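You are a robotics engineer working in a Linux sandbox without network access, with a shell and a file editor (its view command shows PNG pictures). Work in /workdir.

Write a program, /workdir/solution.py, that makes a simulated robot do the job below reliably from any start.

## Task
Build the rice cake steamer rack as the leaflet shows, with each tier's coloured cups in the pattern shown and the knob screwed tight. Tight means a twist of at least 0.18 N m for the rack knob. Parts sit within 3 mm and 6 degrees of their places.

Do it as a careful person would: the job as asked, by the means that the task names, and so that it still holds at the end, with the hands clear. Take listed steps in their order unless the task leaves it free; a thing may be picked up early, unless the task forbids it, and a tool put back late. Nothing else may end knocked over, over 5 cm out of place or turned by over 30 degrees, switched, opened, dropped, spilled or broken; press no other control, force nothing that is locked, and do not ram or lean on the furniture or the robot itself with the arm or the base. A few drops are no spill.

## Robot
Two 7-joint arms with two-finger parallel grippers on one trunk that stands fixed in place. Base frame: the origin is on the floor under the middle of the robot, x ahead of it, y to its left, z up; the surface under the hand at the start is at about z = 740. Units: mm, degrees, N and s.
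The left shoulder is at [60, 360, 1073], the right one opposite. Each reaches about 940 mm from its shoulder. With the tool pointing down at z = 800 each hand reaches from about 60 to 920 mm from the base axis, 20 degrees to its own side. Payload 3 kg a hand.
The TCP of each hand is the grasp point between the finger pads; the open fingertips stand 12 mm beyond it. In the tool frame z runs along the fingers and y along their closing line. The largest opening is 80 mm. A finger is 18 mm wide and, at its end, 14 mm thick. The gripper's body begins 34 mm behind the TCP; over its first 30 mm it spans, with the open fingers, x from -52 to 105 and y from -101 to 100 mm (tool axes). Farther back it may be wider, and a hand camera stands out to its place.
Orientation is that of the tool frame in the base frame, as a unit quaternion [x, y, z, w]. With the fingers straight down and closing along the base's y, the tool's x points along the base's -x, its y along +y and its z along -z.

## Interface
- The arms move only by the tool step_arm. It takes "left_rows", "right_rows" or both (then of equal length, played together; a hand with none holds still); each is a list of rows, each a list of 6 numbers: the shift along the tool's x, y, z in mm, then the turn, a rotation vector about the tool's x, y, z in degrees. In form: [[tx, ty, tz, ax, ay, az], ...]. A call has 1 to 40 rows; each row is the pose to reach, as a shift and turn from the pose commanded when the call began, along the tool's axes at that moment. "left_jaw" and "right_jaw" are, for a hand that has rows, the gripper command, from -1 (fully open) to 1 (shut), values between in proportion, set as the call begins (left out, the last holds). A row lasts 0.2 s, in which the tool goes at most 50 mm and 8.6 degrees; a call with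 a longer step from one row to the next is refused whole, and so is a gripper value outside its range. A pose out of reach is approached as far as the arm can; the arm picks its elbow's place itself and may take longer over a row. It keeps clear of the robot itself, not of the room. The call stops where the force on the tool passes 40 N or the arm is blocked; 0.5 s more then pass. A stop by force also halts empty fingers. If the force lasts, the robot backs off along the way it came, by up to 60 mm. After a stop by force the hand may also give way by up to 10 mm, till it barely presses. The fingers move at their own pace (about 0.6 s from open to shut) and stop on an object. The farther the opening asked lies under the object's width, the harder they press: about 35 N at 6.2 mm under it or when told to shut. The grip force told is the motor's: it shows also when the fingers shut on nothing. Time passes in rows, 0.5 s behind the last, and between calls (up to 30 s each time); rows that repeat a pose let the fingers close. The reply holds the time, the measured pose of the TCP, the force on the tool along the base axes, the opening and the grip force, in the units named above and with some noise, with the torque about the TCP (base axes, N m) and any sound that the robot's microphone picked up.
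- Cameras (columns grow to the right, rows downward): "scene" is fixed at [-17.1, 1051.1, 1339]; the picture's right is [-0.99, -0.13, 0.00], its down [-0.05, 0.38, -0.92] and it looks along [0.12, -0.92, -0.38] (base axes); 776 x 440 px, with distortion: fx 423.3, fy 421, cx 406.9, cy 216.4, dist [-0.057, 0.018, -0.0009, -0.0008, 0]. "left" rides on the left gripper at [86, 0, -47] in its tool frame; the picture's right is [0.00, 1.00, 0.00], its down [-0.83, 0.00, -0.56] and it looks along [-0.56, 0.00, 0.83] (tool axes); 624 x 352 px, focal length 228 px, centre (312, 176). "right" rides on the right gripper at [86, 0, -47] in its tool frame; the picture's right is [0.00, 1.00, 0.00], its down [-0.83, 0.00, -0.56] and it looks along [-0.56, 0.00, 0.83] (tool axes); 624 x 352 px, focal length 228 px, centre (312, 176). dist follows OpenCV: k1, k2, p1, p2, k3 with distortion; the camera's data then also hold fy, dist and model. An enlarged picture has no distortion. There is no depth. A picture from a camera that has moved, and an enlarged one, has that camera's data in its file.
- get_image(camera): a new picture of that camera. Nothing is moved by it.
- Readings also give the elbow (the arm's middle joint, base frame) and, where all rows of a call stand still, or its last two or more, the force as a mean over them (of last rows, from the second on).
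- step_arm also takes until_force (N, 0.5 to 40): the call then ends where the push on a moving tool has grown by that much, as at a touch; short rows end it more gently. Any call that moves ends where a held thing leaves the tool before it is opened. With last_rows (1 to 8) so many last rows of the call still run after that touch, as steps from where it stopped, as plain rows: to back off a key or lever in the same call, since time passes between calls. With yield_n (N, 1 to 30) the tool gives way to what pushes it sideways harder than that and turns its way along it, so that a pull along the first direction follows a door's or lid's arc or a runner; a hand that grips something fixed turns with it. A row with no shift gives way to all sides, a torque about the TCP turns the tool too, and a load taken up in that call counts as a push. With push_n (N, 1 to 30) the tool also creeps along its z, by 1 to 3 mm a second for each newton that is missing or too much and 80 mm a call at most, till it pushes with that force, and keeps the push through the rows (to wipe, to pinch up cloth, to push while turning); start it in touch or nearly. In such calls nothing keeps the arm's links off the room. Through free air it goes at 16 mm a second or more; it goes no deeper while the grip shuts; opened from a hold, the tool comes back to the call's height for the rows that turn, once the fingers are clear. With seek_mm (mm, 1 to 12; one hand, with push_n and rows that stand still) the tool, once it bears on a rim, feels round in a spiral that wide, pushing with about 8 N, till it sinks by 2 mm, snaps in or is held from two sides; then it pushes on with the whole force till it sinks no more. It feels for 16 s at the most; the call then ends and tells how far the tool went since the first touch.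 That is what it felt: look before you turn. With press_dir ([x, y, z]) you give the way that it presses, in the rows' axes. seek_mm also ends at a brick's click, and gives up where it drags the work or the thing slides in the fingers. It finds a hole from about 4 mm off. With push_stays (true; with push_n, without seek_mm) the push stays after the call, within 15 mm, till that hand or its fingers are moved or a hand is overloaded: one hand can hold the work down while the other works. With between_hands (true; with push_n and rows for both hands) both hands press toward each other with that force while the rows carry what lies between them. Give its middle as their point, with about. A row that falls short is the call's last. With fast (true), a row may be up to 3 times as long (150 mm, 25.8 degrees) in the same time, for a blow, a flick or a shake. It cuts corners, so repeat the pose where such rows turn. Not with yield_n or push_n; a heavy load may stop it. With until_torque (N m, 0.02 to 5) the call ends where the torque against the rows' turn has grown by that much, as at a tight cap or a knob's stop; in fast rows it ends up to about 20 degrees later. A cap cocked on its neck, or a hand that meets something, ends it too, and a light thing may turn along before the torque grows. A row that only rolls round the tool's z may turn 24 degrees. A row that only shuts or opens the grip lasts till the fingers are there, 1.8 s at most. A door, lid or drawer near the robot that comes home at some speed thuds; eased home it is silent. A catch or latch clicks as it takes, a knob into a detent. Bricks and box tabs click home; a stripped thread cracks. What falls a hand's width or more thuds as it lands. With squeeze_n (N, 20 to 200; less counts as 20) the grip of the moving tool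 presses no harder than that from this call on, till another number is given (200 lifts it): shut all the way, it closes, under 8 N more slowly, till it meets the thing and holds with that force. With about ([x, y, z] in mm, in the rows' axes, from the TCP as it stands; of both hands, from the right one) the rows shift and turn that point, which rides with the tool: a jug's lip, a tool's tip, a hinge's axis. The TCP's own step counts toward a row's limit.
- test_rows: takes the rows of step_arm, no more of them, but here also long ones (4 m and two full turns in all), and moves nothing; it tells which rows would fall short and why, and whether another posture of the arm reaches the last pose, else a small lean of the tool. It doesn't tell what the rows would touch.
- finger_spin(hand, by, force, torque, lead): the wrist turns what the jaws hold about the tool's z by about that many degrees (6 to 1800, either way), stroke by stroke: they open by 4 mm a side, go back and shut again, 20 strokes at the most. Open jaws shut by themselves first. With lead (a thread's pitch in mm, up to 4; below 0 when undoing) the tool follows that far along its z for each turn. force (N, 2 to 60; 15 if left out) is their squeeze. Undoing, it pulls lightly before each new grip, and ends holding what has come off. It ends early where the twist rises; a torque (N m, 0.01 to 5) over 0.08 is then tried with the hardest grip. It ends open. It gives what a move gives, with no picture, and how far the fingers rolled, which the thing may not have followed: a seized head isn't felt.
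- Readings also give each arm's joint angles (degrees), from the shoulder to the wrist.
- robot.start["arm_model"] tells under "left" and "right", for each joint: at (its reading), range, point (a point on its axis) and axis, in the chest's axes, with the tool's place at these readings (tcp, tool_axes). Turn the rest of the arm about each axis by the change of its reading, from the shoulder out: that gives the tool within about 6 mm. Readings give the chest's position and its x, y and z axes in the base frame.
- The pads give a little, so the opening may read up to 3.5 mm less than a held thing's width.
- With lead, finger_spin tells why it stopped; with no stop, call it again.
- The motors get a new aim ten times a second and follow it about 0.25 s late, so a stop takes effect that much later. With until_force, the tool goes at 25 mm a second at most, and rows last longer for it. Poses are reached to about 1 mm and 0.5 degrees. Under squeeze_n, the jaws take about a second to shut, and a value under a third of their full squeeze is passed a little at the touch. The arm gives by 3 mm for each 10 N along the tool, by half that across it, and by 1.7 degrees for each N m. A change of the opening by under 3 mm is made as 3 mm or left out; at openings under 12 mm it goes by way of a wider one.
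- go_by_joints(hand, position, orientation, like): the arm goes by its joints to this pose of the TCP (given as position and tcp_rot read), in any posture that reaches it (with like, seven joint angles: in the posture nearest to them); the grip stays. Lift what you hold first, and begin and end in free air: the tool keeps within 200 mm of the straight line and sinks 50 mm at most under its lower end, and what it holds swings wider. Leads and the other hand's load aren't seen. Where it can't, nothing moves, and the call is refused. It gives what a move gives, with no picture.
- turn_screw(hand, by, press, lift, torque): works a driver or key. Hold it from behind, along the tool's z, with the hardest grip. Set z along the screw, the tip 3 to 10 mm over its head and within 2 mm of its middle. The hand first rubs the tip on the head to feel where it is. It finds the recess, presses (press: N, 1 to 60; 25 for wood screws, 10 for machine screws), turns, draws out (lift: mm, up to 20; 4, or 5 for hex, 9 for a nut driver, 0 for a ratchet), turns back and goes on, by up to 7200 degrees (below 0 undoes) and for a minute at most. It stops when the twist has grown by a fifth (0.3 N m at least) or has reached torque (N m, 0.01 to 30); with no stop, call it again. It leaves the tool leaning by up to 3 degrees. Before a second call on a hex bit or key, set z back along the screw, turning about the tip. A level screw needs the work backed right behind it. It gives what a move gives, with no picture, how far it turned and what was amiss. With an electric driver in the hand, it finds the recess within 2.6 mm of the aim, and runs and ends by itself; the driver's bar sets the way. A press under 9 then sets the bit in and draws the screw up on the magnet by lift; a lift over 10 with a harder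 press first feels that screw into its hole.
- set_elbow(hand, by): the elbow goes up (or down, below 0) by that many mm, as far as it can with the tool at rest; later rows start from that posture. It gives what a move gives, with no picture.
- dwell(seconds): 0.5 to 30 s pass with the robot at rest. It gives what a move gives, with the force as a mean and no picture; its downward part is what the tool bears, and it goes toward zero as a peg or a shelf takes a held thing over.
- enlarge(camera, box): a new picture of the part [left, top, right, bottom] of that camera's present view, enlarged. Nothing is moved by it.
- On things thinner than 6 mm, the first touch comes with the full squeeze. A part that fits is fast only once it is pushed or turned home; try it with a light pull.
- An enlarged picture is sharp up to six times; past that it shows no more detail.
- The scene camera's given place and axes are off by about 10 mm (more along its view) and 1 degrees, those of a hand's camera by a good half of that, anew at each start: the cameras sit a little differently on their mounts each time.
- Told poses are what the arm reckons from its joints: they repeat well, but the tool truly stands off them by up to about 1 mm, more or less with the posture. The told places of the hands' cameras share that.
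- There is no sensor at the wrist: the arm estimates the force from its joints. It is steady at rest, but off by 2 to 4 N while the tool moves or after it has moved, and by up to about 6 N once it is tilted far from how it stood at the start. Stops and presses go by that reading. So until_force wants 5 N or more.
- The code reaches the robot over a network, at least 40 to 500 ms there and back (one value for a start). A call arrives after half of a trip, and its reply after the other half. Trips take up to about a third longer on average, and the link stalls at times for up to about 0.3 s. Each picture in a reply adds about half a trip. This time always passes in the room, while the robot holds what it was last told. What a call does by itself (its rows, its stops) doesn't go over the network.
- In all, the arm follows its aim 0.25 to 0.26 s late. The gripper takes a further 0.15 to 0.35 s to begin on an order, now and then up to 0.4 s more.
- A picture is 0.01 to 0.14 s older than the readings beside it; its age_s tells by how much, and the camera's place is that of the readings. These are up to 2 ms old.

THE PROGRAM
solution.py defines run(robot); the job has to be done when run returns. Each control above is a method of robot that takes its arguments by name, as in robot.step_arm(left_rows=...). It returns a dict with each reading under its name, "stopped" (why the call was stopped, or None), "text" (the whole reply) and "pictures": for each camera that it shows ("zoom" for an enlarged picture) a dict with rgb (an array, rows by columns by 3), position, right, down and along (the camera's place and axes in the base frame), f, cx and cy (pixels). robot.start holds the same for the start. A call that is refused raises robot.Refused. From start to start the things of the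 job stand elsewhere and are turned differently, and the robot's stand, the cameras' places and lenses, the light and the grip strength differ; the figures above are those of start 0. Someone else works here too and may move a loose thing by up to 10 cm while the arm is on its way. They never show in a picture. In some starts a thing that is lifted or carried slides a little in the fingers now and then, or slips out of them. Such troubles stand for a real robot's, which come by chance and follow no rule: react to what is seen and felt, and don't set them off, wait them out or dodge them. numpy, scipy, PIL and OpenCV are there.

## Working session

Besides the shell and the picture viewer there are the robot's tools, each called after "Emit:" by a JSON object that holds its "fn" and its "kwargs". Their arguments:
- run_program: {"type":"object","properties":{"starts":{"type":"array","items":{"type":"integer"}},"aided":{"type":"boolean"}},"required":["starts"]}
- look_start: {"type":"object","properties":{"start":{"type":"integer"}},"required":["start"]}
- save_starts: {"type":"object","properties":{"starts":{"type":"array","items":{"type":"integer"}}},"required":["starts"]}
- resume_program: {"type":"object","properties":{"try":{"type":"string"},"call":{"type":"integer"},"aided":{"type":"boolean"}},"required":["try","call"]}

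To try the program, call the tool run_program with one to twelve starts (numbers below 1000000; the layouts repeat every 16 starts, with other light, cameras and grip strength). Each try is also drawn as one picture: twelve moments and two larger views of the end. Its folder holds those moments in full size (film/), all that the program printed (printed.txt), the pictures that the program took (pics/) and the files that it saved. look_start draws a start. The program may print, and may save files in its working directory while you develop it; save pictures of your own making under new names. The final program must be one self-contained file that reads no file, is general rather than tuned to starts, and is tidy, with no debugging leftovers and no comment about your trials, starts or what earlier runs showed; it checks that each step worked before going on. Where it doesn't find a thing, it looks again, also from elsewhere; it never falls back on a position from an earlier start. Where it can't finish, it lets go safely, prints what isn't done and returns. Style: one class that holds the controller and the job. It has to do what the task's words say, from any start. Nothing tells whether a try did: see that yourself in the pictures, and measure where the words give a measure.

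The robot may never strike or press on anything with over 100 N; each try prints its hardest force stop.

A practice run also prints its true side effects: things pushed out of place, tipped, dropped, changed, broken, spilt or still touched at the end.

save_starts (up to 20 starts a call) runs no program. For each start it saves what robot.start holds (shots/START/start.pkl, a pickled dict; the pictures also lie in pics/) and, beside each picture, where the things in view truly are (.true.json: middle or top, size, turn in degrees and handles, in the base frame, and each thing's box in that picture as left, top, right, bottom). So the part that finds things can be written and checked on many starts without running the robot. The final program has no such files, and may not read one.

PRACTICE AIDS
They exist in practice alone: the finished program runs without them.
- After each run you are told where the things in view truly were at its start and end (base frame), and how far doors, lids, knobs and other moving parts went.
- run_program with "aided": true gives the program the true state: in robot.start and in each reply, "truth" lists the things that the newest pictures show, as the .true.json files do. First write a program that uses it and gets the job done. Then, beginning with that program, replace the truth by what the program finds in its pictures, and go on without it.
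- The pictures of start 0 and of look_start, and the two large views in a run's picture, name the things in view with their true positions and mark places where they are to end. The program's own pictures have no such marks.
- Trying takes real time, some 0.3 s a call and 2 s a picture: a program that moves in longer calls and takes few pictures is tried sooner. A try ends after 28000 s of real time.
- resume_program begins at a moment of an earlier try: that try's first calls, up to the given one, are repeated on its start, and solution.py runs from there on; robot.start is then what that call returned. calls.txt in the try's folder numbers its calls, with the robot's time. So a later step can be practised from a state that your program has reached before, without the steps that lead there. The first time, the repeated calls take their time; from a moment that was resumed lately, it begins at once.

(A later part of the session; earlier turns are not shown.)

Emit:
{"fn": "run_program", "kwargs": {"starts": [34,35,36,38,39,40,41,42,43,45,46,47], "aided": true}}

```text
start 34: the program ran to its end; ended at 874 s after 564 calls; force stops 0; side effects: none; picture: runs/016_start34/film.png
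truly, at the start (base frame, mm): steamer rack base middle [575.0, -103.0, 800.0], turned -91.0 degrees; pink cake cup middle [562.0, 73.0, 762.0], turned -92.0 degrees; green cake cup middle [409.0, 58.0, 762.0], turned -178.0 degrees; pink cake cup middle [496.0, 219.0, 762.0], turned 163.0 degrees; green cake cup middle [504.0, 152.0, 762.0], turned -92.0 degrees; pink cake cup middle [386.0, 227.0, 762.0], turned 147.0 degrees; green cake cup middle [556.0, 376.0, 754.0], turned -14.0 degrees; yellow cake cup middle [501.0, 69.0, 762.0], turned -92.0 degrees; yellow cake cup middle [874.0, 214.0, 754.0], turned -5.0 degrees; purple cake cup middle [473.0, 379.0, 754.0], turned 28.0 degrees; yellow cake cup middle [675.0, 142.0, 762.0], turned -16.0 degrees; yellow cake cup middle [422.0, 156.0, 762.0], turned -92.0 degrees; purple cake cup middle [591.0, 232.0, 762.0], turned -92.0 degrees; spacer tube middle [435.0, -458.0, 774.0], turned -94.0 degrees; steamer rack tier middle [518.0, -315.0, 767.0], turned 3.0 degrees; rack knob middle [374.0, -191.0, 755.0], turned -148.0 degrees
truly, at the end (base frame, mm): steamer rack base middle [578.0, -103.0, 800.0], turned -85.0 degrees; pink cake cup middle [520.0, -75.0, 770.0], turned -96.0 degrees; green cake cup middle [573.0, -38.0, 770.0], turned -115.0 degrees; pink cake cup middle [632.0, -66.0, 770.0], turned 111.0 degrees; yellow cake cup middle [586.0, -166.0, 826.0], turned -87.0 degrees; yellow cake cup middle [522.0, -76.0, 826.0], turned -40.0 degrees; purple cake cup middle [527.0, -139.0, 826.0], turned 52.0 degrees; yellow cake cup middle [574.0, -40.0, 826.0], turned -21.0 degrees; yellow cake cup middle [638.0, -132.0, 826.0], turned -95.0 degrees; purple cake cup middle [632.0, -66.0, 826.0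], turned -79.0 degrees; steamer rack tier middle [579.0, -103.0, 827.0], turned 35.0 degrees; rack knob middle [578.0, -103.0, 861.0], turned 179.0 degrees; wide white board middle [546.0, 151.0, 744.0], turned -92.0 degrees; green board middle [546.0, -359.0, 744.0], turned -95.0 degrees; steamer leaflet middle [885.0, -85.0, 873.0], turned -86.0 degrees; white cake box right front ear middle [461.0, 549.0, 741.0], turned to -0.0 degrees (shut 90.0, open 0.0)
truly, parts that move: white cake box right front ear turns from 90 (shut) to 0 (open) degrees: -0 at the start, -0 to -0 on the way, -0 at the end
840 The rack is built.
real 1584 s, 564 calls

start 35: the program ran to its end; ended at 939 s after 536 calls; force stops 0; side effects: none; picture: runs/016_start35/film.png
truly, at the start (base frame, mm): steamer rack base middle [572.0, -77.0, 800.0], turned -101.0 degrees; pink cake cup middle [591.0, 230.0, 762.0], turned -90.0 degrees; green cake cup middle [373.0, 135.0, 759.0], turned 118.0 degrees; pink cake cup middle [458.0, 434.0, 754.0], turned -60.0 degrees; green cake cup middle [726.0, 312.0, 759.0], turned 115.0 degrees; pink cake cup middle [547.0, 456.0, 754.0], turned 82.0 degrees; green cake cup middle [520.0, 164.0, 762.0], turned 2.0 degrees; yellow cake cup middle [497.0, 243.0, 762.0], turned -6.0 degrees; yellow cake cup middle [709.0, 152.0, 762.0], turned 36.0 degrees; purple cake cup middle [424.0, 300.0, 762.0], turned -3.0 degrees; yellow cake cup middle [591.0, 147.0, 762.0], turned -90.0 degrees; yellow cake cup middle [425.0, 230.0, 762.0], turned -90.0 degrees; purple cake cup middle [591.0, 313.0, 762.0], turned -90.0 degrees; spacer tube middle [384.0, -185.0, 766.0], turned 3.0 degrees; steamer rack tier middle [595.0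, -336.0, 767.0], turned 6.0 degrees; wide white board middle [550.0, 230.0, 744.0], turned -90.0 degrees
truly, at the end (base frame, mm): steamer rack base middle [574.0, -79.0, 800.0], turned -102.0 degrees; pink cake cup middle [560.0, -143.0, 770.0], turned -163.0 degrees; green cake cup middle [512.0, -99.0, 770.0], turned -93.0 degrees; pink cake cup middle [636.0, -59.0, 770.0], turned -143.0 degrees; green cake cup middle [588.0, -15.0, 770.0], turned 63.0 degrees; pink cake cup middle [526.0, -35.0, 770.0], turned 80.0 degrees; green cake cup middle [623.0, -123.0, 770.0], turned -19.0 degrees; yellow cake cup middle [587.0, -18.0, 826.0], turned -8.0 degrees; yellow cake cup middle [528.0, -36.0, 826.0], turned -6.0 degrees; purple cake cup middle [634.0, -59.0, 826.0], turned -44.0 degrees; yellow cake cup middle [620.0, -122.0, 826.0], turned -101.0 degrees; yellow cake cup middle [560.0, -140.0, 826.0], turned 177.0 degrees; purple cake cup middle [514.0, -98.0, 826.0], turned -80.0 degrees; steamer rack tier middle [574.0, -79.0, 827.0], turned 18.0 degrees; rack knob middle [574.0, -79.0, 861.0], turned -53.0 degrees; green board middle [554.0, -320.0, 744.0], turned -90.0 degrees
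truly, parts that move: white cake box right front ear turns from 90 (shut) to 0 (open) degrees: -0 at the start, -0 to -0 on the way, -0 at the end; white cake box right back ear turns from 90 (shut) to 0 (open) degrees: 0 at the start, 0 to 0 on the way, 0 at the end
901 The rack is built.
real 1778 s, 536 calls

start 36: the program ran to its end; ended at 665 s after 328 calls; force stops 0; side effects: none; picture: runs/016_start36/film.png
truly, at the start (base frame, mm): steamer rack base middle [492.0, 1.0, 800.0], turned -81.0 degrees; pink cake cup middle [276.0, 374.0, 759.0], turned -171.0 degrees; pink cake cup middle [376.0, 475.0, 754.0], turned -149.0 degrees; green cake cup middle [291.0, 451.0, 754.0], turned 36.0 degrees; pink cake cup middle [606.0, 211.0, 762.0], turned 180.0 degrees; green cake cup middle [709.0, 335.0, 754.0], turned 8.0 degrees; yellow cake cup middle [414.0, 186.0, 762.0], turned 25.0 degrees; yellow cake cup middle [581.0, 298.0, 762.0], turned -117.0 degrees; purple cake cup middle [390.0, 337.0, 762.0], turned -173.0 degrees; yellow cake cup middle [492.0, 197.0, 762.0], turned -90.0 degrees; yellow cake cup middle [326.0, 280.0, 762.0], turned -90.0 degrees; purple cake cup middle [492.0, 363.0, 762.0], turned -90.0 degrees; spacer tube middle [355.0, 18.0, 766.0], turned 173.0 degrees; steamer rack tier middle [501.0, -233.0, 767.0], turned -178.0 degrees; rack knob middle [358.0, -404.0, 755.0], turned -65.0 degrees; wide white board middle [450.0, 280.0, 744.0], turned -90.0 degrees
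truly, at the end (base frame, mm): steamer rack base middle [492.0, 1.0, 800.0], turned -81.0 degrees; pink cake cup middle [276.0, 374.0, 759.0], turned -171.0 degrees; green cake cup middle [552.0, -23.0, 770.0], turned 47.0 degrees; pink cake cup middle [541.0, 40.0, 770.0], turned 157.0 degrees; green cake cup middle [482.0, 63.0, 770.0], turned 165.0 degrees; pink cake cup middle [502.0, -62.0, 770.0], turned -161.0 degrees; green cake cup middle [441.0, -39.0, 770.0], turned -113.0 degrees; yellow cake cup middle [414.0, 186.0, 762.0], turned 25.0 degrees; yellow cake cup middle [581.0, 298.0, 762.0], turned -117.0 degrees; purple cake cup middle [390.0, 337.0, 762.0], turned -173.0 degrees; yellow cake cup middle [492.0, 197.0, 762.0], turned -90.0 degrees; yellow cake cup middle [326.0, 280.0, 762.0], turned -90.0 degrees; purple cake cup middle [492.0, 363.0, 762.0], turned -90.0 degrees; spacer tube middle [355.0, 18.0, 766.0], turned 173.0 degrees; steamer rack tier middle [501.0, -233.0, 767.0], turned -178.0 degrees; rack knob middle [358.0, -404.0, 755.0], turned -65.0 degrees
130 Setback: the right arm fell short
292 Setback: the right arm fell short
346 Setback: the right arm fell short
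397 Setback: the right arm fell short
449 Setback: the right arm fell short
502 Setback: the right arm fell short
552 Setback: the right arm fell short
605 Setback: the right arm fell short
658 Setback: the right arm fell short
665 Not done: lower cups, spacer, tier, upper cups, knob, tightening the knob.
real 888 s, 328 calls

start 38: the program ran to its end; ended at 576 s after 350 calls; force stops 0; side effects: none; picture: runs/016_start38/film.png
truly, at the start (base frame, mm): steamer rack base middle [557.0, 61.0, 800.0], turned -92.0 degrees; pink cake cup middle [542.0, 330.0, 762.0], turned -90.0 degrees; green cake cup middle [316.0, 253.0, 754.0], turned 26.0 degrees; pink cake cup middle [592.0, 556.0, 754.0], turned 61.0 degrees; green cake cup middle [392.0, 510.0, 754.0], turned 167.0 degrees; pink cake cup middle [634.0, 339.0, 762.0], turned 37.0 degrees; green cake cup middle [638.0, 212.0, 762.0], turned 31.0 degrees; yellow cake cup middle [441.0, 210.0, 762.0], turned 38.0 degrees; yellow cake cup middle [763.0, 384.0, 754.0], turned -55.0 degrees; purple cake cup middle [400.0, 406.0, 762.0], turned -21.0 degrees; yellow cake cup middle [542.0, 247.0, 762.0], turned -90.0 degrees; yellow cake cup middle [376.0, 330.0, 762.0], turned -90.0 degrees; purple cake cup middle [542.0, 413.0, 762.0], turned -90.0 degrees; steamer rack tier middle [567.0, -242.0, 767.0], turned -87.0 degrees; rack knob middle [302.0, -298.0, 755.0], turned 32.0 degrees; steamer leaflet middle [838.0, 72.0, 873.0], turned -85.0 degrees
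truly, at the end (base frame, mm): steamer rack base middle [557.0, 61.0, 800.0], turned -92.0 degrees; pink cake cup middle [556.0, -1.0, 770.0], turned -161.0 degrees; green cake cup middle [502.0, 31.0, 770.0], turned 85.0 degrees; pink cake cup middle [505.0, 95.0, 770.0], turned 118.0 degrees; green cake cup middle [611.0, 28.0, 770.0], turned 115.0 degrees; pink cake cup middle [614.0, 92.0, 770.0], turned -24.0 degrees; green cake cup middle [560.0, 126.0, 770.0], turned 40.0 degrees; yellow cake cup middle [441.0, 210.0, 762.0], turned 38.0 degrees; yellow cake cup middle [763.0, 384.0, 754.0], turned -55.0 degrees; purple cake cup middle [400.0, 406.0, 762.0], turned -21.0 degrees; yellow cake cup middle [541.0, 247.0, 762.0], turned -90.0 degrees; yellow cake cup middle [375.0, 330.0, 762.0], turned -90.0 degrees; purple cake cup middle [541.0, 413.0, 762.0], turned -90.0 degrees; spacer tube middle [296.0, -110.0, 750.0], turned -10.0 degrees; steamer rack tier middle [567.0, -242.0, 767.0], turned -87.0 degrees; rack knob middle [302.0, -298.0, 755.0], turned 32.0 degrees
280 Setback: the spacer slipped out of the fingers
310 Setback: there is no way to take the spacer
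368 Setback: no spacer is in sight
395 Setback: there is no way to take the spacer
432 Setback: there is no way to take the spacer
483 Setback: no spacer is in sight
512 Setback: there is no way to take the spacer
572 Setback: no spacer is in sight
576 Not done: spacer, tier, upper cups, knob, tightening the knob.
real 817 s, 350 calls

start 39: the program ran to its end; ended at 825 s after 514 calls; force stops 0; side effects: none; picture: runs/016_start39/film.png
truly, at the start (base frame, mm): steamer rack base middle [477.0, 72.0, 800.0], turned -83.0 degrees; pink cake cup middle [401.0, 343.0, 762.0], turned -27.0 degrees; green cake cup middle [271.0, 225.0, 758.0], turned -116.0 degrees; pink cake cup middle [689.0, 393.0, 754.0], turned 17.0 degrees; green cake cup middle [660.0, 304.0, 754.0], turned 82.0 degrees; pink cake cup middle [403.0, 535.0, 754.0], turned 178.0 degrees; green cake cup middle [562.0, 226.0, 762.0], turned 79.0 degrees; yellow cake cup middle [409.0, 247.0, 762.0], turned -90.0 degrees; yellow cake cup middle [561.0, 387.0, 762.0], turned -162.0 degrees; purple cake cup middle [606.0, 506.0, 754.0], turned -135.0 degrees; yellow cake cup middle [492.0, 247.0, 762.0], turned -90.0 degrees; yellow cake cup middle [260.0, 379.0, 754.0], turned 82.0 degrees; purple cake cup middle [492.0, 413.0, 762.0], turned -90.0 degrees; spacer tube middle [272.0, -292.0, 766.0], turned 177.0 degrees; steamer rack tier middle [425.0, -165.0, 767.0], turned 93.0 degrees; rack knob middle [259.0, -207.0, 755.0], turned 174.0 degrees
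truly, at the end (base frame, mm): steamer rack base middle [479.0, 72.0, 800.0], turned -83.0 degrees; pink cake cup middle [420.0, 96.0, 770.0], turned -150.0 degrees; green cake cup middle [428.0, 34.0, 770.0], turned 130.0 degrees; yellow cake cup middle [539.0, 46.0, 826.0], turned -113.0 degrees; yellow cake cup middle [472.0, 135.0, 826.0], turned 174.0 degrees; purple cake cup middle [532.0, 109.0, 826.0], turned 172.0 degrees; yellow cake cup middle [486.0, 8.0, 826.0], turned -124.0 degrees; yellow cake cup middle [260.0, 379.0, 754.0], turned 82.0 degrees; purple cake cup middle [428.0, 35.0, 826.0], turned -73.0 degrees; steamer rack tier middle [479.0, 72.0, 827.0], turned 96.0 degrees; rack knob middle [259.0, -207.0, 755.0], turned 174.0 degrees; white cake box right front ear middle [361.0, 699.0, 741.0], turned to -0.0 degrees (shut 90.0, open 0.0); white cake box right side middle [468.0, 699.0, 741.0], turned to -0.0 degrees (shut 90.0, open 0.0); folded orange t-shirt middle [605.0, -525.0, 771.0], turned -89.0 degrees; folded grey t-shirt middle [615.0, -521.0, 750.0], turned -91.0 degrees; white cake box right back ear middle [574.0, 700.0, 741.0], turned to 0.0 degrees (shut 90.0, open 0.0)
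truly, parts that move: white cake box right front ear turns from 90 (shut) to 0 (open) degrees: -0 at the start, -0 to -0 on the way, -0 at the end; white cake box right side turns from 90 (shut) to 0 (open) degrees: -0 at the start, -0 to -0 on the way, -0 at the end; white cake box right back ear turns from 90 (shut) to 0 (open) degrees: 0 at the start, 0 to 0 on the way, 0 at the end
512 Setback: the right arm fell short
553 Setback: the right arm fell short
600 Setback: the right arm fell short
646 Setback: the right arm fell short
686 Setback: the right arm fell short
729 Setback: the right arm fell short
775 Setback: the right arm fell short
817 Setback: the right arm fell short
825 Not done: upper cups, knob, tightening the knob.
real 1235 s, 514 calls

start 40: the program ran to its end; ended at 1024 s after 564 calls; force stops 0; side effects: none; picture: runs/016_start40/film.png
truly, at the start (base frame, mm): steamer rack base middle [616.0, 49.0, 800.0], turned -86.0 degrees; pink cake cup middle [454.0, 329.0, 762.0], turned 99.0 degrees; green cake cup middle [506.0, 409.0, 762.0], turned -41.0 degrees; pink cake cup middle [675.0, 413.0, 762.0], turned -90.0 degrees; green cake cup middle [834.0, 363.0, 754.0], turned 35.0 degrees; pink cake cup middle [391.0, 232.0, 762.0], turned 12.0 degrees; green cake cup middle [689.0, 256.0, 762.0], turned 115.0 degrees; yellow cake cup middle [495.0, 231.0, 762.0], turned -108.0 degrees; yellow cake cup middle [844.0, 454.0, 754.0], turned 7.0 degrees; purple cake cup middle [700.0, 520.0, 754.0], turned -100.0 degrees; yellow cake cup middle [596.0, 210.0, 762.0], turned 72.0 degrees; yellow cake cup middle [373.0, 332.0, 758.0], turned 139.0 degrees; purple cake cup middle [592.0, 413.0, 762.0],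 turned -90.0 degrees; spacer tube middle [396.0, 143.0, 766.0], turned -119.0 degrees; steamer rack tier middle [590.0, -165.0, 767.0], turned 0.0 degrees; rack knob middle [427.0, -173.0, 763.0], turned 96.0 degrees
truly, at the end (base frame, mm): steamer rack base middle [619.0, 49.0, 800.0], turned -85.0 degrees; green cake cup middle [615.0, 112.0, 770.0], turned 49.0 degrees; pink cake cup middle [561.0, 75.0, 770.0], turned 97.0 degrees; yellow cake cup middle [677.0, 21.0, 826.0], turned -122.0 degrees; yellow cake cup middle [614.0, 111.0, 826.0], turned -68.0 degrees; purple cake cup middle [671.0, 84.0, 826.0], turned -155.0 degrees; yellow cake cup middle [625.0, -16.0, 826.0], turned 48.0 degrees; yellow cake cup middle [562.0, 76.0, 826.0], turned 101.0 degrees; purple cake cup middle [568.0, 10.0, 826.0], turned -74.0 degrees; steamer rack tier middle [619.0, 48.0, 827.0], turned 35.0 degrees; rack knob middle [619.0, 49.0, 861.0], turned 103.0 degrees; steamer leaflet middle [873.0, 83.0, 873.0], turned -95.0 degrees; green board middle [534.0, -202.0, 744.0], turned -98.0 degrees; wide white board middle [550.0, 330.0, 744.0], turned -90.0 degrees; white cake box right front ear middle [461.0, 699.0, 741.0], turned to -0.0 degrees (shut 90.0, open 0.0); white cake box right side middle [568.0, 699.0, 741.0], turned to -0.0 degrees (shut 90.0, open 0.0)
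truly, parts that move: white cake box right front ear turns from 90 (shut) to 0 (open) degrees: -0 at the start, -0 to -0 on the way, -0 at the end; white cake box right side turns from 90 (shut) to 0 (open) degrees: -0 at the start, -0 to -0 on the way, -0 at the end
586 Setback: the cup cannot be put in place as it is held
980 The rack is built.
real 1800 s, 564 calls

start 41: the program ran to its end; ended at 834 s after 565 calls; force stops 0; side effects: none; picture: runs/016_start41/film.png
truly, at the start (base frame, mm): steamer rack base middle [586.0, -166.0, 800.0], turned -90.0 degrees; pink cake cup middle [541.0, 22.0, 762.0], turned 162.0 degrees; green cake cup middle [390.0, 8.0, 762.0], turned 19.0 degrees; pink cake cup middle [795.0, 116.0, 754.0], turned 46.0 degrees; green cake cup middle [508.0, 102.0, 762.0], turned -134.0 degrees; pink cake cup middle [620.0, 318.0, 754.0], turned -154.0 degrees; green cake cup middle [824.0, 208.0, 754.0], turned 53.0 degrees; yellow cake cup middle [698.0, 60.0, 762.0], turned 65.0 degrees; yellow cake cup middle [674.0, 215.0, 762.0], turned -128.0 degrees; purple cake cup middle [487.0, 184.0, 762.0], turned -137.0 degrees; yellow cake cup middle [623.0, -4.0, 759.0], turned -172.0 degrees; yellow cake cup middle [401.0, 228.0, 762.0], turned 94.0 degrees; purple cake cup middle [591.0, 213.0, 762.0], turned -90.0 degrees; spacer tube middle [709.0, -242.0, 766.0], turned -7.0 degrees; steamer rack tier middle [605.0, -425.0, 767.0], turned -72.0 degrees; rack knob middle [393.0, -469.0, 763.0], turned 138.0 degrees
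truly, at the end (base frame, mm): steamer rack base middle [588.0, -166.0, 800.0], turned -90.0 degrees; pink cake cup middle [532.0, -134.0, 770.0], turned 127.0 degrees; green cake cup middle [531.0, -199.0, 770.0], turned 126.0 degrees; pink cake cup middle [642.0, -134.0, 770.0], turned 146.0 degrees; green cake cup middle [587.0, -102.0, 770.0], turned 44.0 degrees; yellow cake cup middle [587.0, -230.0, 826.0], turned 96.0 degrees; yellow cake cup middle [587.0, -103.0, 826.0], turned -138.0 degrees; purple cake cup middle [642.0, -134.0, 826.0], turned -165.0 degrees; yellow cake cup middle [533.0, -135.0, 826.0], turned -161.0 degrees; yellow cake cup middle [642.0, -199.0, 826.0], turned 88.0 degrees; purple cake cup middle [533.0, -197.0, 826.0], turned -121.0 degrees; steamer rack tier middle [588.0, -166.0, 827.0], turned -30.0 degrees; rack knob middle [588.0, -166.0, 861.0], turned 170.0 degrees; steamer leaflet middle [867.0, -157.0, 873.0], turned -90.0 degrees; white cake box inner wall middle [408.0, 610.0, 741.0], turned to -0.0 degrees (shut 90.0, open 0.0); green board middle [551.0, -433.0, 744.0], turned -82.0 degrees
truly, parts that move: white cake box inner wall turns from 90 (shut) to 0 (open) degrees: -0 at the start, -0 to -0 on the way, -0 at the end
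801 The rack is built.
real 1496 s, 565 calls

start 42: the program ran to its end; ended at 1231 s after 766 calls; force stops 0; side effects: none; picture: runs/016_start42/film.png
truly, at the start (base frame, mm): steamer rack base middle [583.0, 44.0, 800.0], turned -82.0 degrees; pink cake cup middle [652.0, 462.0, 759.0], turned 92.0 degrees; green cake cup middle [353.0, 210.0, 759.0], turned 64.0 degrees; pink cake cup middle [687.0, 387.0, 762.0], turned 8.0 degrees; green cake cup middle [428.0, 292.0, 762.0], turned -49.0 degrees; pink cake cup middle [451.0, 414.0, 762.0], turned -98.0 degrees; green cake cup middle [660.0, 227.0, 762.0], turned -147.0 degrees; yellow cake cup middle [481.0, 201.0, 762.0], turned 112.0 degrees; yellow cake cup middle [720.0, 512.0, 754.0], turned 95.0 degrees; purple cake cup middle [489.0, 519.0, 754.0], turned -21.0 degrees; yellow cake cup middle [572.0, 258.0, 762.0], turned -93.0 degrees; yellow cake cup middle [355.0, 396.0, 759.0], turned 80.0 degrees; purple cake cup middle [571.0, 408.0, 762.0], turned -90.0 degrees; spacer tube middle [381.0, -45.0, 766.0], turned 66.0 degrees; steamer rack tier middle [622.0, -247.0, 767.0], turned -88.0 degrees; rack knob middle [393.0, -295.0, 763.0], turned 2.0 degrees
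truly, at the end (base frame, mm): steamer rack base middle [584.0, 43.0, 800.0], turned -45.0 degrees; pink cake cup middle [521.0, 27.0, 770.0], turned -152.0 degrees; green cake cup middle [539.0, 90.0, 770.0], turned 57.0 degrees; pink cake cup middle [602.0, 106.0, 770.0], turned -124.0 degrees; yellow cake cup middle [647.0, 57.0, 826.0], turned 15.0 degrees; yellow cake cup middle [542.0, 90.0, 826.0], turned 98.0 degrees; purple cake cup middle [603.0, 106.0, 826.0], turned -41.0 degrees; yellow cake cup middle [628.0, -4.0, 826.0], turned -61.0 degrees; yellow cake cup middle [523.0, 29.0, 826.0], turned -29.0 degrees; purple cake cup middle [566.0, -18.0, 826.0], turned -37.0 degrees; steamer rack tier middle [585.0, 43.0, 827.0], turned -46.0 degrees; rack knob middle [584.0, 43.0, 861.0], turned 36.0 degrees; steamer leaflet middle [898.0, 12.0, 873.0], turned -80.0 degrees; wide white board middle [529.0, 325.0, 744.0], turned -90.0 degrees; green board middle [546.0, -246.0, 744.0], turned -98.0 degrees; white cake box right front ear middle [461.0, 700.0, 741.0], turned to -0.0 degrees (shut 90.0, open 0.0)
truly, parts that move: white cake box right front ear turns from 90 (shut) to 0 (open) degrees: -0 at the start, -0 to -0 on the way, -0 at the end; white cake box right side turns from 90 (shut) to 0 (open) degrees: -0 at the start, -0 to -0 on the way, -0 at the end; white cake box right back ear turns from 90 (shut) to 0 (open) degrees: 0 at the start, 0 to 0 on the way, 0 at the end; white cake box right lid wing turns from 90 (shut) to 0 (open) degrees: 0 at the start, 0 to 0 on the way, 0 at the end
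1114 Setback: the knob does not come tight
1197 The rack is built.
real 2308 s, 766 calls

start 43: the program ran to its end; ended at 953 s after 555 calls; force stops 0; side effects: none; picture: runs/016_start43/film.png
truly, at the start (base frame, mm): steamer rack base middle [513.0, 69.0, 800.0], turned -86.0 degrees; pink cake cup middle [496.0, 336.0, 762.0], turned -37.0 degrees; green cake cup middle [305.0, 527.0, 754.0], turned 18.0 degrees; pink cake cup middle [585.0, 465.0, 759.0], turned -47.0 degrees; green cake cup middle [409.0, 330.0, 762.0], turned -90.0 degrees; pink cake cup middle [294.0, 213.0, 762.0], turned 158.0 degrees; green cake cup middle [612.0, 219.0, 762.0], turned 88.0 degrees; yellow cake cup middle [419.0, 252.0, 762.0], turned 115.0 degrees; yellow cake cup middle [414.0, 523.0, 754.0], turned -176.0 degrees; purple cake cup middle [355.0, 416.0, 762.0], turned -137.0 degrees; yellow cake cup middle [601.0, 360.0, 762.0], turned -94.0 degrees; yellow cake cup middle [537.0, 245.0, 762.0], turned -111.0 degrees; purple cake cup middle [492.0, 413.0, 762.0], turned -90.0 degrees; spacer tube middle [299.0, -147.0, 774.0], turned 88.0 degrees; steamer rack tier middle [487.0, -272.0, 767.0], turned 18.0 degrees; rack knob middle [329.0, -281.0, 763.0], turned -94.0 degrees
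truly, at the end (base frame, mm): steamer rack base middle [511.0, 70.0, 800.0], turned -76.0 degrees; green cake cup middle [464.0, 26.0, 770.0], turned -37.0 degrees; pink cake cup middle [447.0, 87.0, 770.0], turned 51.0 degrees; yellow cake cup middle [523.0, 7.0, 826.0], turned 78.0 degrees; yellow cake cup middle [449.0, 88.0, 826.0], turned 167.0 degrees; purple cake cup middle [462.0, 26.0, 826.0], turned 55.0 degrees; yellow cake cup middle [496.0, 131.0, 826.0], turned -101.0 degrees; yellow cake cup middle [570.0, 51.0, 826.0], turned -108.0 degrees; purple cake cup middle [557.0, 112.0, 826.0], turned -127.0 degrees; steamer rack tier middle [511.0, 69.0, 827.0], turned 43.0 degrees; rack knob middle [511.0, 70.0, 861.0], turned -76.0 degrees; steamer leaflet middle [787.0, 11.0, 873.0], turned -88.0 degrees; wide white board middle [450.0, 330.0, 744.0], turned -90.0 degrees; green board middle [465.0, -218.0, 744.0], turned -89.0 degrees; folded orange t-shirt middle [605.0, -525.0, 771.0], turned -89.0 degrees; folded grey t-shirt middle [615.0, -521.0, 750.0], turned -91.0 degrees
215 Setback: there is no room to grip the cup
916 The rack is built.
real 1672 s, 555 calls

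start 45: the program ran to its end; ended at 1328 s after 668 calls; force stops 0; side effects: none; picture: runs/016_start45/film.png
truly, at the start (base frame, mm): steamer rack base middle [529.0, 12.0, 800.0], turned -97.0 degrees; pink cake cup middle [810.0, 390.0, 754.0], turned -115.0 degrees; green cake cup middle [445.0, 535.0, 754.0], turned -3.0 degrees; pink cake cup middle [611.0, 287.0, 762.0], turned 89.0 degrees; green cake cup middle [578.0, 540.0, 754.0], turned 91.0 degrees; pink cake cup middle [401.0, 450.0, 762.0], turned -17.0 degrees; green cake cup middle [617.0, 208.0, 762.0], turned 127.0 degrees; yellow cake cup middle [414.0, 209.0, 762.0], turned 57.0 degrees; yellow cake cup middle [719.0, 403.0, 754.0], turned 165.0 degrees; purple cake cup middle [326.0, 236.0, 759.0], turned 151.0 degrees; yellow cake cup middle [442.0, 289.0, 762.0], turned 106.0 degrees; yellow cake cup middle [310.0, 460.0, 754.0], turned -124.0 degrees; purple cake cup middle [542.0, 413.0, 762.0], turned -90.0 degrees; spacer tube middle [297.0, -303.0, 750.0], turned -89.0 degrees; steamer rack tier middle [618.0, -285.0, 767.0], turned -176.0 degrees; rack knob middle [354.0, -12.0, 755.0], turned -109.0 degrees
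truly, at the end (base frame, mm): steamer rack base middle [528.0, 14.0, 800.0], turned -96.0 degrees; pink cake cup middle [587.0, 38.0, 770.0], turned 170.0 degrees; green cake cup middle [471.0, -11.0, 770.0], turned -9.0 degrees; pink cake cup middle [520.0, -50.0, 770.0], turned 13.0 degrees; green cake cup middle [580.0, -26.0, 770.0], turned 74.0 degrees; pink cake cup middle [478.0, 52.0, 770.0], turned 7.0 degrees; green cake cup middle [535.0, 77.0, 770.0], turned 131.0 degrees; yellow cake cup middle [579.0, -27.0, 826.0], turned 47.0 degrees; yellow cake cup middle [538.0, 75.0, 826.0], turned 97.0 degrees; purple cake cup middle [588.0, 35.0, 826.0], turned 67.0 degrees; yellow cake cup middle [521.0, -50.0, 826.0], turned 57.0 degrees; yellow cake cup middle [478.0, 52.0, 826.0], turned 33.0 degrees; purple cake cup middle [471.0, -11.0, 826.0], turned -74.0 degrees; spacer tube middle [528.0, 14.0, 782.0], turned 59.0 degrees; steamer rack tier middle [529.0, 14.0, 827.0], turned -158.0 degrees; rack knob middle [528.0, 14.0, 861.0], turned -159.0 degrees
260 Setback: the fingers did not close on the cup
395 Setback: the left arm fell short
511 Setback: the right arm fell short
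1286 The rack is built.
real 2265 s, 668 calls

start 46: the program ran to its end; ended at 901 s after 507 calls; force stops 0; side effects: none; picture: runs/016_start46/film.png
truly, at the start (base frame, mm): steamer rack base middle [531.0, -109.0, 800.0], turned -95.0 degrees; pink cake cup middle [577.0, 60.0, 762.0], turned 28.0 degrees; green cake cup middle [387.0, 98.0, 762.0], turned -69.0 degrees; pink cake cup middle [411.0, 356.0, 754.0], turned 165.0 degrees; green cake cup middle [336.0, 298.0, 762.0], turned 94.0 degrees; pink cake cup middle [652.0, 142.0, 762.0], turned -50.0 degrees; green cake cup middle [796.0, 201.0, 754.0], turned -81.0 degrees; yellow cake cup middle [467.0, 61.0, 762.0], turned 19.0 degrees; yellow cake cup middle [644.0, 258.0, 762.0], turned -141.0 degrees; purple cake cup middle [325.0, 192.0, 759.0], turned 16.0 degrees; yellow cake cup middle [422.0, 195.0, 762.0], turned 153.0 degrees; yellow cake cup middle [672.0, 384.0, 754.0], turned -108.0 degrees; purple cake cup middle [542.0, 263.0, 762.0], turned -90.0 degrees; spacer tube middle [676.0, -196.0, 766.0], turned 134.0 degrees; steamer rack tier middle [402.0, -489.0, 766.0], turned -88.0 degrees; rack knob middle [337.0, -154.0, 755.0], turned -90.0 degrees
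truly, at the end (base frame, mm): steamer rack base middle [533.0, -112.0, 800.0], turned -91.0 degrees; green cake cup middle [478.0, -144.0, 770.0], turned 0.0 degrees; pink cake cup middle [479.0, -80.0, 770.0], turned 64.0 degrees; pink cake cup middle [533.0, -176.0, 770.0], turned -93.0 degrees; green cake cup middle [589.0, -146.0, 770.0], turned -99.0 degrees; yellow cake cup middle [532.0, -176.0, 826.0], turned 18.0 degrees; yellow cake cup middle [479.0, -80.0, 826.0], turned -170.0 degrees; purple cake cup middle [588.0, -80.0, 826.0], turned -63.0 degrees; yellow cake cup middle [588.0, -145.0, 826.0], turned 141.0 degrees; yellow cake cup middle [534.0, -49.0, 826.0], turned -139.0 degrees; purple cake cup middle [479.0, -143.0, 826.0], turned -130.0 degrees; steamer rack tier middle [533.0, -112.0, 827.0], turned -30.0 degrees; rack knob middle [533.0, -112.0, 861.0], turned -54.0 degrees; steamer leaflet middle [806.0, -133.0, 873.0], turned -90.0 degrees; green board middle [511.0, -377.0, 744.0], turned -93.0 degrees; wide white board middle [500.0, 180.0, 744.0], turned -90.0 degrees
865 The rack is built.
real 1502 s, 507 calls

start 47: the program ran to its end; ended at 957 s after 596 calls; force stops 0; side effects: none; picture: runs/016_start47/film.png
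truly, at the start (base frame, mm): steamer rack base middle [513.0, 81.0, 800.0], turned -102.0 degrees; pink cake cup middle [476.0, 336.0, 762.0], turned -87.0 degrees; green cake cup middle [266.0, 265.0, 754.0], turned 168.0 degrees; pink cake cup middle [733.0, 504.0, 754.0], turned -102.0 degrees; green cake cup middle [409.0, 380.0, 762.0], turned -90.0 degrees; pink cake cup middle [466.0, 585.0, 754.0], turned 116.0 degrees; green cake cup middle [644.0, 571.0, 754.0], turned -51.0 degrees; yellow cake cup middle [592.0, 418.0, 762.0], turned -81.0 degrees; yellow cake cup middle [687.0, 395.0, 754.0], turned 160.0 degrees; purple cake cup middle [340.0, 580.0, 754.0], turned -93.0 degrees; yellow cake cup middle [500.0, 258.0, 762.0], turned -54.0 degrees; yellow cake cup middle [315.0, 426.0, 762.0], turned -177.0 degrees; purple cake cup middle [492.0, 463.0, 762.0], turned -90.0 degrees; spacer tube middle [324.0, 59.0, 766.0], turned 180.0 degrees; steamer rack tier middle [502.0, -188.0, 767.0], turned -82.0 degrees; steamer leaflet middle [766.0, 77.0, 873.0], turned -91.0 degrees
truly, at the end (base frame, mm): steamer rack base middle [511.0, 80.0, 800.0], turned -98.0 degrees; green cake cup middle [520.0, 144.0, 770.0], turned 168.0 degrees; green cake cup middle [562.0, 40.0, 770.0], turned -128.0 degrees; pink cake cup middle [460.0, 120.0, 770.0], turned 137.0 degrees; green cake cup middle [451.0, 56.0, 770.0], turned -80.0 degrees; yellow cake cup middle [502.0, 17.0, 826.0], turned -160.0 degrees; yellow cake cup middle [522.0, 143.0, 826.0], turned -159.0 degrees; purple cake cup middle [452.0, 57.0, 826.0], turned -22.0 degrees; yellow cake cup middle [562.0, 40.0, 826.0], turned -73.0 degrees; yellow cake cup middle [460.0, 119.0, 826.0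], turned 74.0 degrees; purple cake cup middle [571.0, 103.0, 826.0], turned -159.0 degrees; steamer rack tier middle [511.0, 80.0, 827.0], turned -39.0 degrees; rack knob middle [511.0, 80.0, 861.0], turned 174.0 degrees; steamer leaflet middle [766.0, 77.0, 873.0], turned -91.0 degrees; green board middle [447.0, -186.0, 744.0], turned -92.0 degrees; wide white board middle [450.0, 380.0, 744.0], turned -90.0 degrees
213 Setback: no green cup is in sight
604 Setback: the cup cannot be put in place as it is held
715 Setback: a knob is not in its place
926 The rack is built.
real 1664 s, 596 calls
```

```bash
cd /workdir; for s in 36 39 45; do echo == $s; grep -B4 "fell short" runs/016_start$s/dev.txt | grep "reply\|PLAN\|JOINTS" | sed 's/np.float64//; s/out of reach, approached as far as the arm can//' | cut -c1-260 | head -7; done; echo == 38; grep "spacer\|PRINT\|PLAN 6" runs/016_start38/dev.txt | cut -c1-200 | head -24; grep -c JOINTS runs/016*/dev.txt | tr '\n' ' '
```

```text
== 36
 124.3 #71 PLAN 1 ('right', 'pink cup [274.8 374.5 759.6] tilt22.1 q0.99', 'pitch 0', 64, (2.7))
 124.3 #72    reply right [311.1, 325.7, 901.1] [0.9, -1.0, -0.3] 64.20 ['right hand : row 19 (row 19: the arm would meet the other arm; short by 34.0 mm and 7.0 degrees)'] 
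 277.4 #154 PLAN 1 ('right', 'pink cup [274.6 374.5 759.2] tilt20.9 q0.90', 'pitch 0', 64, (8.8))
 284.6 #156    reply right [322.0, 331.7, 908.2] [1.0, -1.5, -0.8] 64.20 ['right hand : row 27 (row 27: the arm would meet the other arm; short by 20.0 mm and 2.0 degrees)'] 
 324.4 #179 PLAN 1 ('right', 'pink cup [274.8 374.4 759.8] tilt22.9 q0.98', 'pitch 0', 64, (9.8))
 340.3 #181    reply right [331.8, 314.2, 912.6] [1.4, -0.5, -0.1] 64.20 ['right hand : row 26 (row 26: the arm would meet the other arm; short by 38.0 mm and 4.0 degrees)'] 
 375.7 #202 PLAN 1 ('right', 'pink cup [274.1 374.5 760. ] tilt18.5 q0.97', 'pitch 0', 64, (9.1))
== 39
 500.8 #343 PLAN 1 ('right', 'yellow cup [260.6 377.6 756.2] tilt3.3 q0.91', 'pitch 0', 64, (7.9))
 504.8 #345    reply right [274.3, 367.2, 898.3] [0.9, 1.4, -1.2] 64.50 ['right hand : row 28 (row 28: the arm would meet the other arm; short by 14.0 mm and 1.0 degrees)'] 
 540.1 #366 PLAN 1 ('right', 'yellow cup [261.2 377.4 756.7] tilt5.8 q0.83', 'pitch -8', 64, (8.6))
 545.8 #368    reply right [276.5, 367.1, 896.6] [-0.5, 0.1, -1.6] 64.50 ['right hand : row 28 (row 28: the arm would meet the other arm; short by 22.0 mm and 2.0 degrees)'] 
 585.5 #391 PLAN 1 ('right', 'yellow cup [260.9 377.8 754.8] tilt1.3 q0.79', 'pitch 0', 64, (6.9))
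 591.6 #393    reply right [275.1, 368.4, 895.9] [-0.1, 1.1, -2.7] 64.50 ['right hand : row 28 (row 28: the arm would meet the other arm; short by 11.0 mm and 1.0 degrees)'] 
 633.8 #416 PLAN 1 ('right', 'yellow cup [260.6 378.1 756.6] tilt4.2 q0.95', 'pitch 0', 64, (8.3))
== 45
 390.7 #196 PLAN 1 ('left', ' spacer [ 295.3 -302.9  748.8] tilt86.9 q0.86', 'pitch -45', 44, (18.8))
 390.7 #197    reply left [323.1, -261.5, 898.7] [2.4, -1.9, 1.5] 44.20 ['left hand : row 13 (row 13: the arm would meet the other arm; short by 18.0 mm and 3.0 degrees)'] 
 505.6 #249    reply right [526.1, 6.7, 916.3] [-1.7, 2.4, -2.6] 21.40 ['right hand : row 1 (row 1: joint 6 at its end (1 is at the shoulder); short by 8.0 mm and 0.0 degrees)'] 
 506.7 #250    reply right [526.1, 6.8, 916.1] [-2.4, 2.8, -2.7] 21.40 ['right hand : row 1 (row 1: joint 6 at its end (1 is at the shoulder); short by 7.0 mm and 1.0 degrees)'] 
 507.8 #251    reply right [525.9, 6.8, 915.0] [-2.6, 2.4, -2.4] 21.40 ['right hand : row 1 (row 1: joint 6 at its end (1 is at the shoulder); short by 7.0 mm and 1.0 degrees)'] 
 509.0 #252    reply right [526.8, 6.6, 913.4] [-3.4, 2.5, -2.7] 21.40 ['right hand : row 3 (row 3: joint 6 at its end (1 is at the shoulder); short by 3.0 mm and 0.0 degrees)'] 
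== 38
  54.5 #35       spacer [371.2 -62.7 750.3] tilt87.6 q0.85 m0.94 err[1.2 0.3 0.3] T.tilt90 T.yaw-2
 262.0 #172 PLAN 1 ('left', ' spacer [371.2 -62.7 750.3] tilt92.4 q0.85', 'pitch -45', 44, np.float64(19.9))
 264.8 #174     fit 1 (4, 2.5, 6)  spacer [371.7 -61.9 750.2] tilt90.2 q0.81 err[1.7 1.1 0.2] T.tilt90 T.yaw-2
 267.2 #176     fit 2 (4, 2.5, 6)  spacer [370.8 -62.2 749.3] tilt91.1 q0.71 err[ 0.8  0.8 -0.7] T.tilt90 T.yaw-2
 277.8 #184   shut spacer [368.9, -80.7, 755.2] 21.10 39.00
 279.8 #185 PRINT Setback: the spacer slipped out of the fingers
 310.1 #208       spacer [ 958.9 -498.8  751.2] tilt93.3 q0.61 m0.70 err[ 588.9 -435.8    1.2] T.tilt90 T.yaw-2
 310.1 #208 PLAN 6 None
 310.1 #208 PRINT Setback: there is no way to take the spacer
 347.8 #229       spacer [ 915.8 -439.3  766.6] tilt4.6 q0.57 m0.61 err[ 619.8 -329.3   16.6] T.tilt90 T.yaw-10
 347.8 #229 PLAN 1 ('right', ' spacer [ 915.8 -439.3  766.6] tilt4.6 q0.57', 'pitch -25', 44, np.float64(7.4))
 365.5 #232     fit 1 (4, 2.5, 6)  spacer [ 916.  -440.9  765.8] tilt4.1 q0.43 err[ 620.  -330.9   15.8] T.tilt90 T.yaw-10
 365.5 #232     fit 1 (4, 0.5, 0.2)  spacer [ 917.4 -440.4  766. ] tilt0.0 q0.43 err[ 621.4 -330.4   16. ] T.tilt90 T.yaw-10
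 365.5 #232     fit 1 (4, 0.5, 0.2)  spacer [ 916.3 -441.   774. ] tilt0.0 q0.47 err[ 620.3 -331.    24. ] T.tilt90 T.yaw-10
 367.6 #234     fit 2 (4, 2.5, 6)  spacer [ 917.4 -441.2  773.3] tilt3.5 q0.38 err[ 621.4 -331.2   23.3] T.tilt90 T.yaw-10
 367.6 #234     fit 2 (4, 0.5, 0.2)  spacer [ 915.  -440.9  765.9] tilt0.0 q0.34 err[ 619.  -330.9   15.9] T.tilt90 T.yaw-10
 367.6 #234     fit 2 (4, 0.5, 0.2)  spacer [ 916.3 -441.2  774. ] tilt0.0 q0.34 err[ 620.3 -331.2   24. ] T.tilt90 T.yaw-10
 367.6 #234 PRINT Setback: no spacer is in sight
 394.9 #256       spacer [ 961.2 -504.1  751.2] tilt89.8 q0.57 m0.69 err[ 665.2 -394.1    1.2] T.tilt90 T.yaw-10
 394.9 #256 PLAN 6 None
 394.9 #256 PRINT Setback: there is no way to take the spacer
 431.9 #277       spacer [ 950.1 -502.7  751.1] tilt93.1 q0.57 m0.67 err[ 654.1 -392.7    1.1] T.tilt90 T.yaw-10
 431.9 #277 PLAN 6 None
 431.9 #277 PRINT Setback: there is no way to take the spacer
runs/016_start34/dev.txt:5 runs/016_start35/dev.txt:4 runs/016_start36/dev.txt:6 runs/016_start38/dev.txt:9 runs/016_start39/dev.txt:3 runs/016_start40/dev.txt:9 runs/016_start41/dev.txt:3 runs/016_start42/dev.txt:2 runs/016_start43/dev.txt:15 runs/016_start45/dev.txt:7 runs/016_start46/dev.txt:0 runs/016_start47/dev.txt:9 
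```

```bash
cd /workdir && for s in 34 35 40 41 42 43 45 46 47; do echo == $s $(grep -c "shut knob" runs/016_start$s/dev.txt); grep -h "NIP\|UNDO" runs/016_start$s/dev.txt | sed 's/, / /g' | cut -c1-150; done
```

```text
== 34 13
 682.3 #447   NIP False [-0.11 -0.12 -0.07 -0.15 0.06 -0.07 0.13 0.09 0.02 -0.17 -0.15 -0.22 -0.09 -0.03 -0.08 -0.11 -0.01]
 726.2 #475   NIP False [-0.14 -0.1 -0.15 -0.14 -0.08 -0.02 -0.25 -0.16 -0.03 -0.02 0.02 0.02 0.0 -0.04 0.08 0.07 0.1]
 819.7 #530   NIP True [-0.34 0.11 0.5 0.3 0.3 0.45 0.13 0.23 0.36 0.4]
 868.4 #561 UNDO [-0.27 -0.13 -0.4 -0.45 -0.28 -0.39 -0.77 -0.63 -0.65 -0.5 -0.32 -0.35 -0.33]
== 35 12
 831.9 #477   NIP False [-0.02 -0.01 0.02 -0.04 -0.05 0.02 -0.02 -0.03 -0.03 0.04 0.06 0.03 0.08 0.07 -0.01 0.04 0.0]
 882.2 #501   NIP True [0.07 0.29 0.43 0.45]
 935.2 #533 UNDO [0.06 -0.14 -0.48 -0.38 -0.41 -0.37 -0.5 -0.32 -0.34 -0.27 -0.2 -0.14 -0.1]
== 40 12
 861.5 #479   NIP False [-0.07 -0.05 -0.08 -0.1 -0.1 -0.12 -0.14 -0.03 0.04 0.0 0.05 0.02 0.06 -0.05 -0.05 0.0 -0.05]
 965.3 #528   NIP True [0.1 0.32 0.27 0.32 0.43 0.32 0.49 0.58]
1019.8 #561 UNDO [0.08 -0.03 -0.42 -0.44 -0.41 -0.27 -0.39 -0.37 -0.36 -0.21 -0.15 -0.08 0.02]
== 41 12
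 783.8 #530   NIP True [-0.08 0.03 0.24 0.21 0.16 0.03 0.05 0.18 0.37 0.34 0.26 0.19 0.31 0.41 0.37]
 830.0 #562 UNDO [-0.14 -0.23 -0.27 -0.27 -0.26 -0.34 -0.34 -0.32 -0.33 -0.44 -0.27 -0.25 -0.19]
== 42 19
 883.5 #532   NIP False [-0.12 0.11 0.31 0.0 0.11 0.15 0.25 0.16 0.28 0.23 0.25 0.36 0.17 0.15 0.13 0.33 0.32]
 918.2 #556   NIP False [-0.13 0.12 0.0 0.13 0.18 0.1 0.19 0.2 0.25 0.21 0.31 0.25 0.12 0.23 0.17 0.14 0.3]
 957.7 #584   NIP False [-0.11 0.14 0.16 0.27 0.23 0.17 0.24 0.29 0.28 0.14 0.2 0.26 0.22 0.31 0.24 0.26 0.16]
 992.7 #608   NIP False [-0.08 0.12 0.04 0.03 0.13 0.12 0.29 0.17 0.26 0.32 0.21 0.29 0.21 0.11 0.15 0.2 0.27]
1031.7 #636   NIP False [-0.13 0.07 0.01 0.16 0.21 0.25 0.26 0.24 0.2 0.21 0.23 0.19 0.16 0.16 0.27 0.25 0.37]
1066.7 #660   NIP False [-0.07 0.16 0.21 0.17 0.2 0.14 0.14 0.21 0.26 0.22 0.28 0.1 0.32 0.21 0.2 0.18 0.25]
1106.2 #688   NIP False [-0.06 0.1 0.1 0.19 0.21 0.23 0.19 0.23 0.26 0.17 0.28 0.24 0.13 0.2 0.16 0.23 0.15]
1180.6 #736   NIP True [-0.01 0.13 0.19 0.31 0.29 0.34 0.54 0.46]
1226.0 #763 UNDO [0.11 -0.05 -0.1 -0.11 -0.11 -0.13 -0.06 -0.1 0.01 -0.13 -0.33 -0.24 -0.21]
== 43 13
 876.1 #505   NIP False [0.16 0.23 0.29 0.25 0.29 0.36 0.38 0.32 0.27 0.31 0.39 0.25 0.35 0.46 0.32 0.33 0.34]
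 899.2 #521   NIP True [0.06 0.2 0.21 0.36 0.39]
 947.6 #552 UNDO [0.08 0.07 -0.08 -0.01 0.02 0.09 -0.1 -0.14 -0.04 -0.23 -0.12 -0.16 -0.06]
== 45 12
1207.0 #606   NIP False [0.14 0.19 0.24 0.14 0.2 0.18 -0.07 0.1 0.18 0.1 0.17 0.17 0.15 0.17 0.14 0.07 0.2]
1266.8 #635   NIP True [0.18 0.26 0.45 0.35 0.27 0.47 0.43]
1322.7 #665 UNDO [0.03 -0.14 -0.07 -0.09 0.0 -0.02 -0.12 -0.01 0.06 0.14 0.01 0.07 0.04]
== 46 12
 850.1 #477   NIP True [0.02 0.46 0.38]
 895.8 #504 UNDO [0.1 -0.18 -0.28 -0.08 -0.15 -0.18 -0.2 -0.05 -0.12 -0.15 -0.15 0.06 -0.02]
== 47 12
 914.0 #566   NIP True [0.21 0.63]
 952.3 #593 UNDO [0.16 -0.21 -0.11 -0.32 -0.15 -0.11 -0.14 -0.21 -0.15 -0.1 -0.04 -0.05 -0.06]
```

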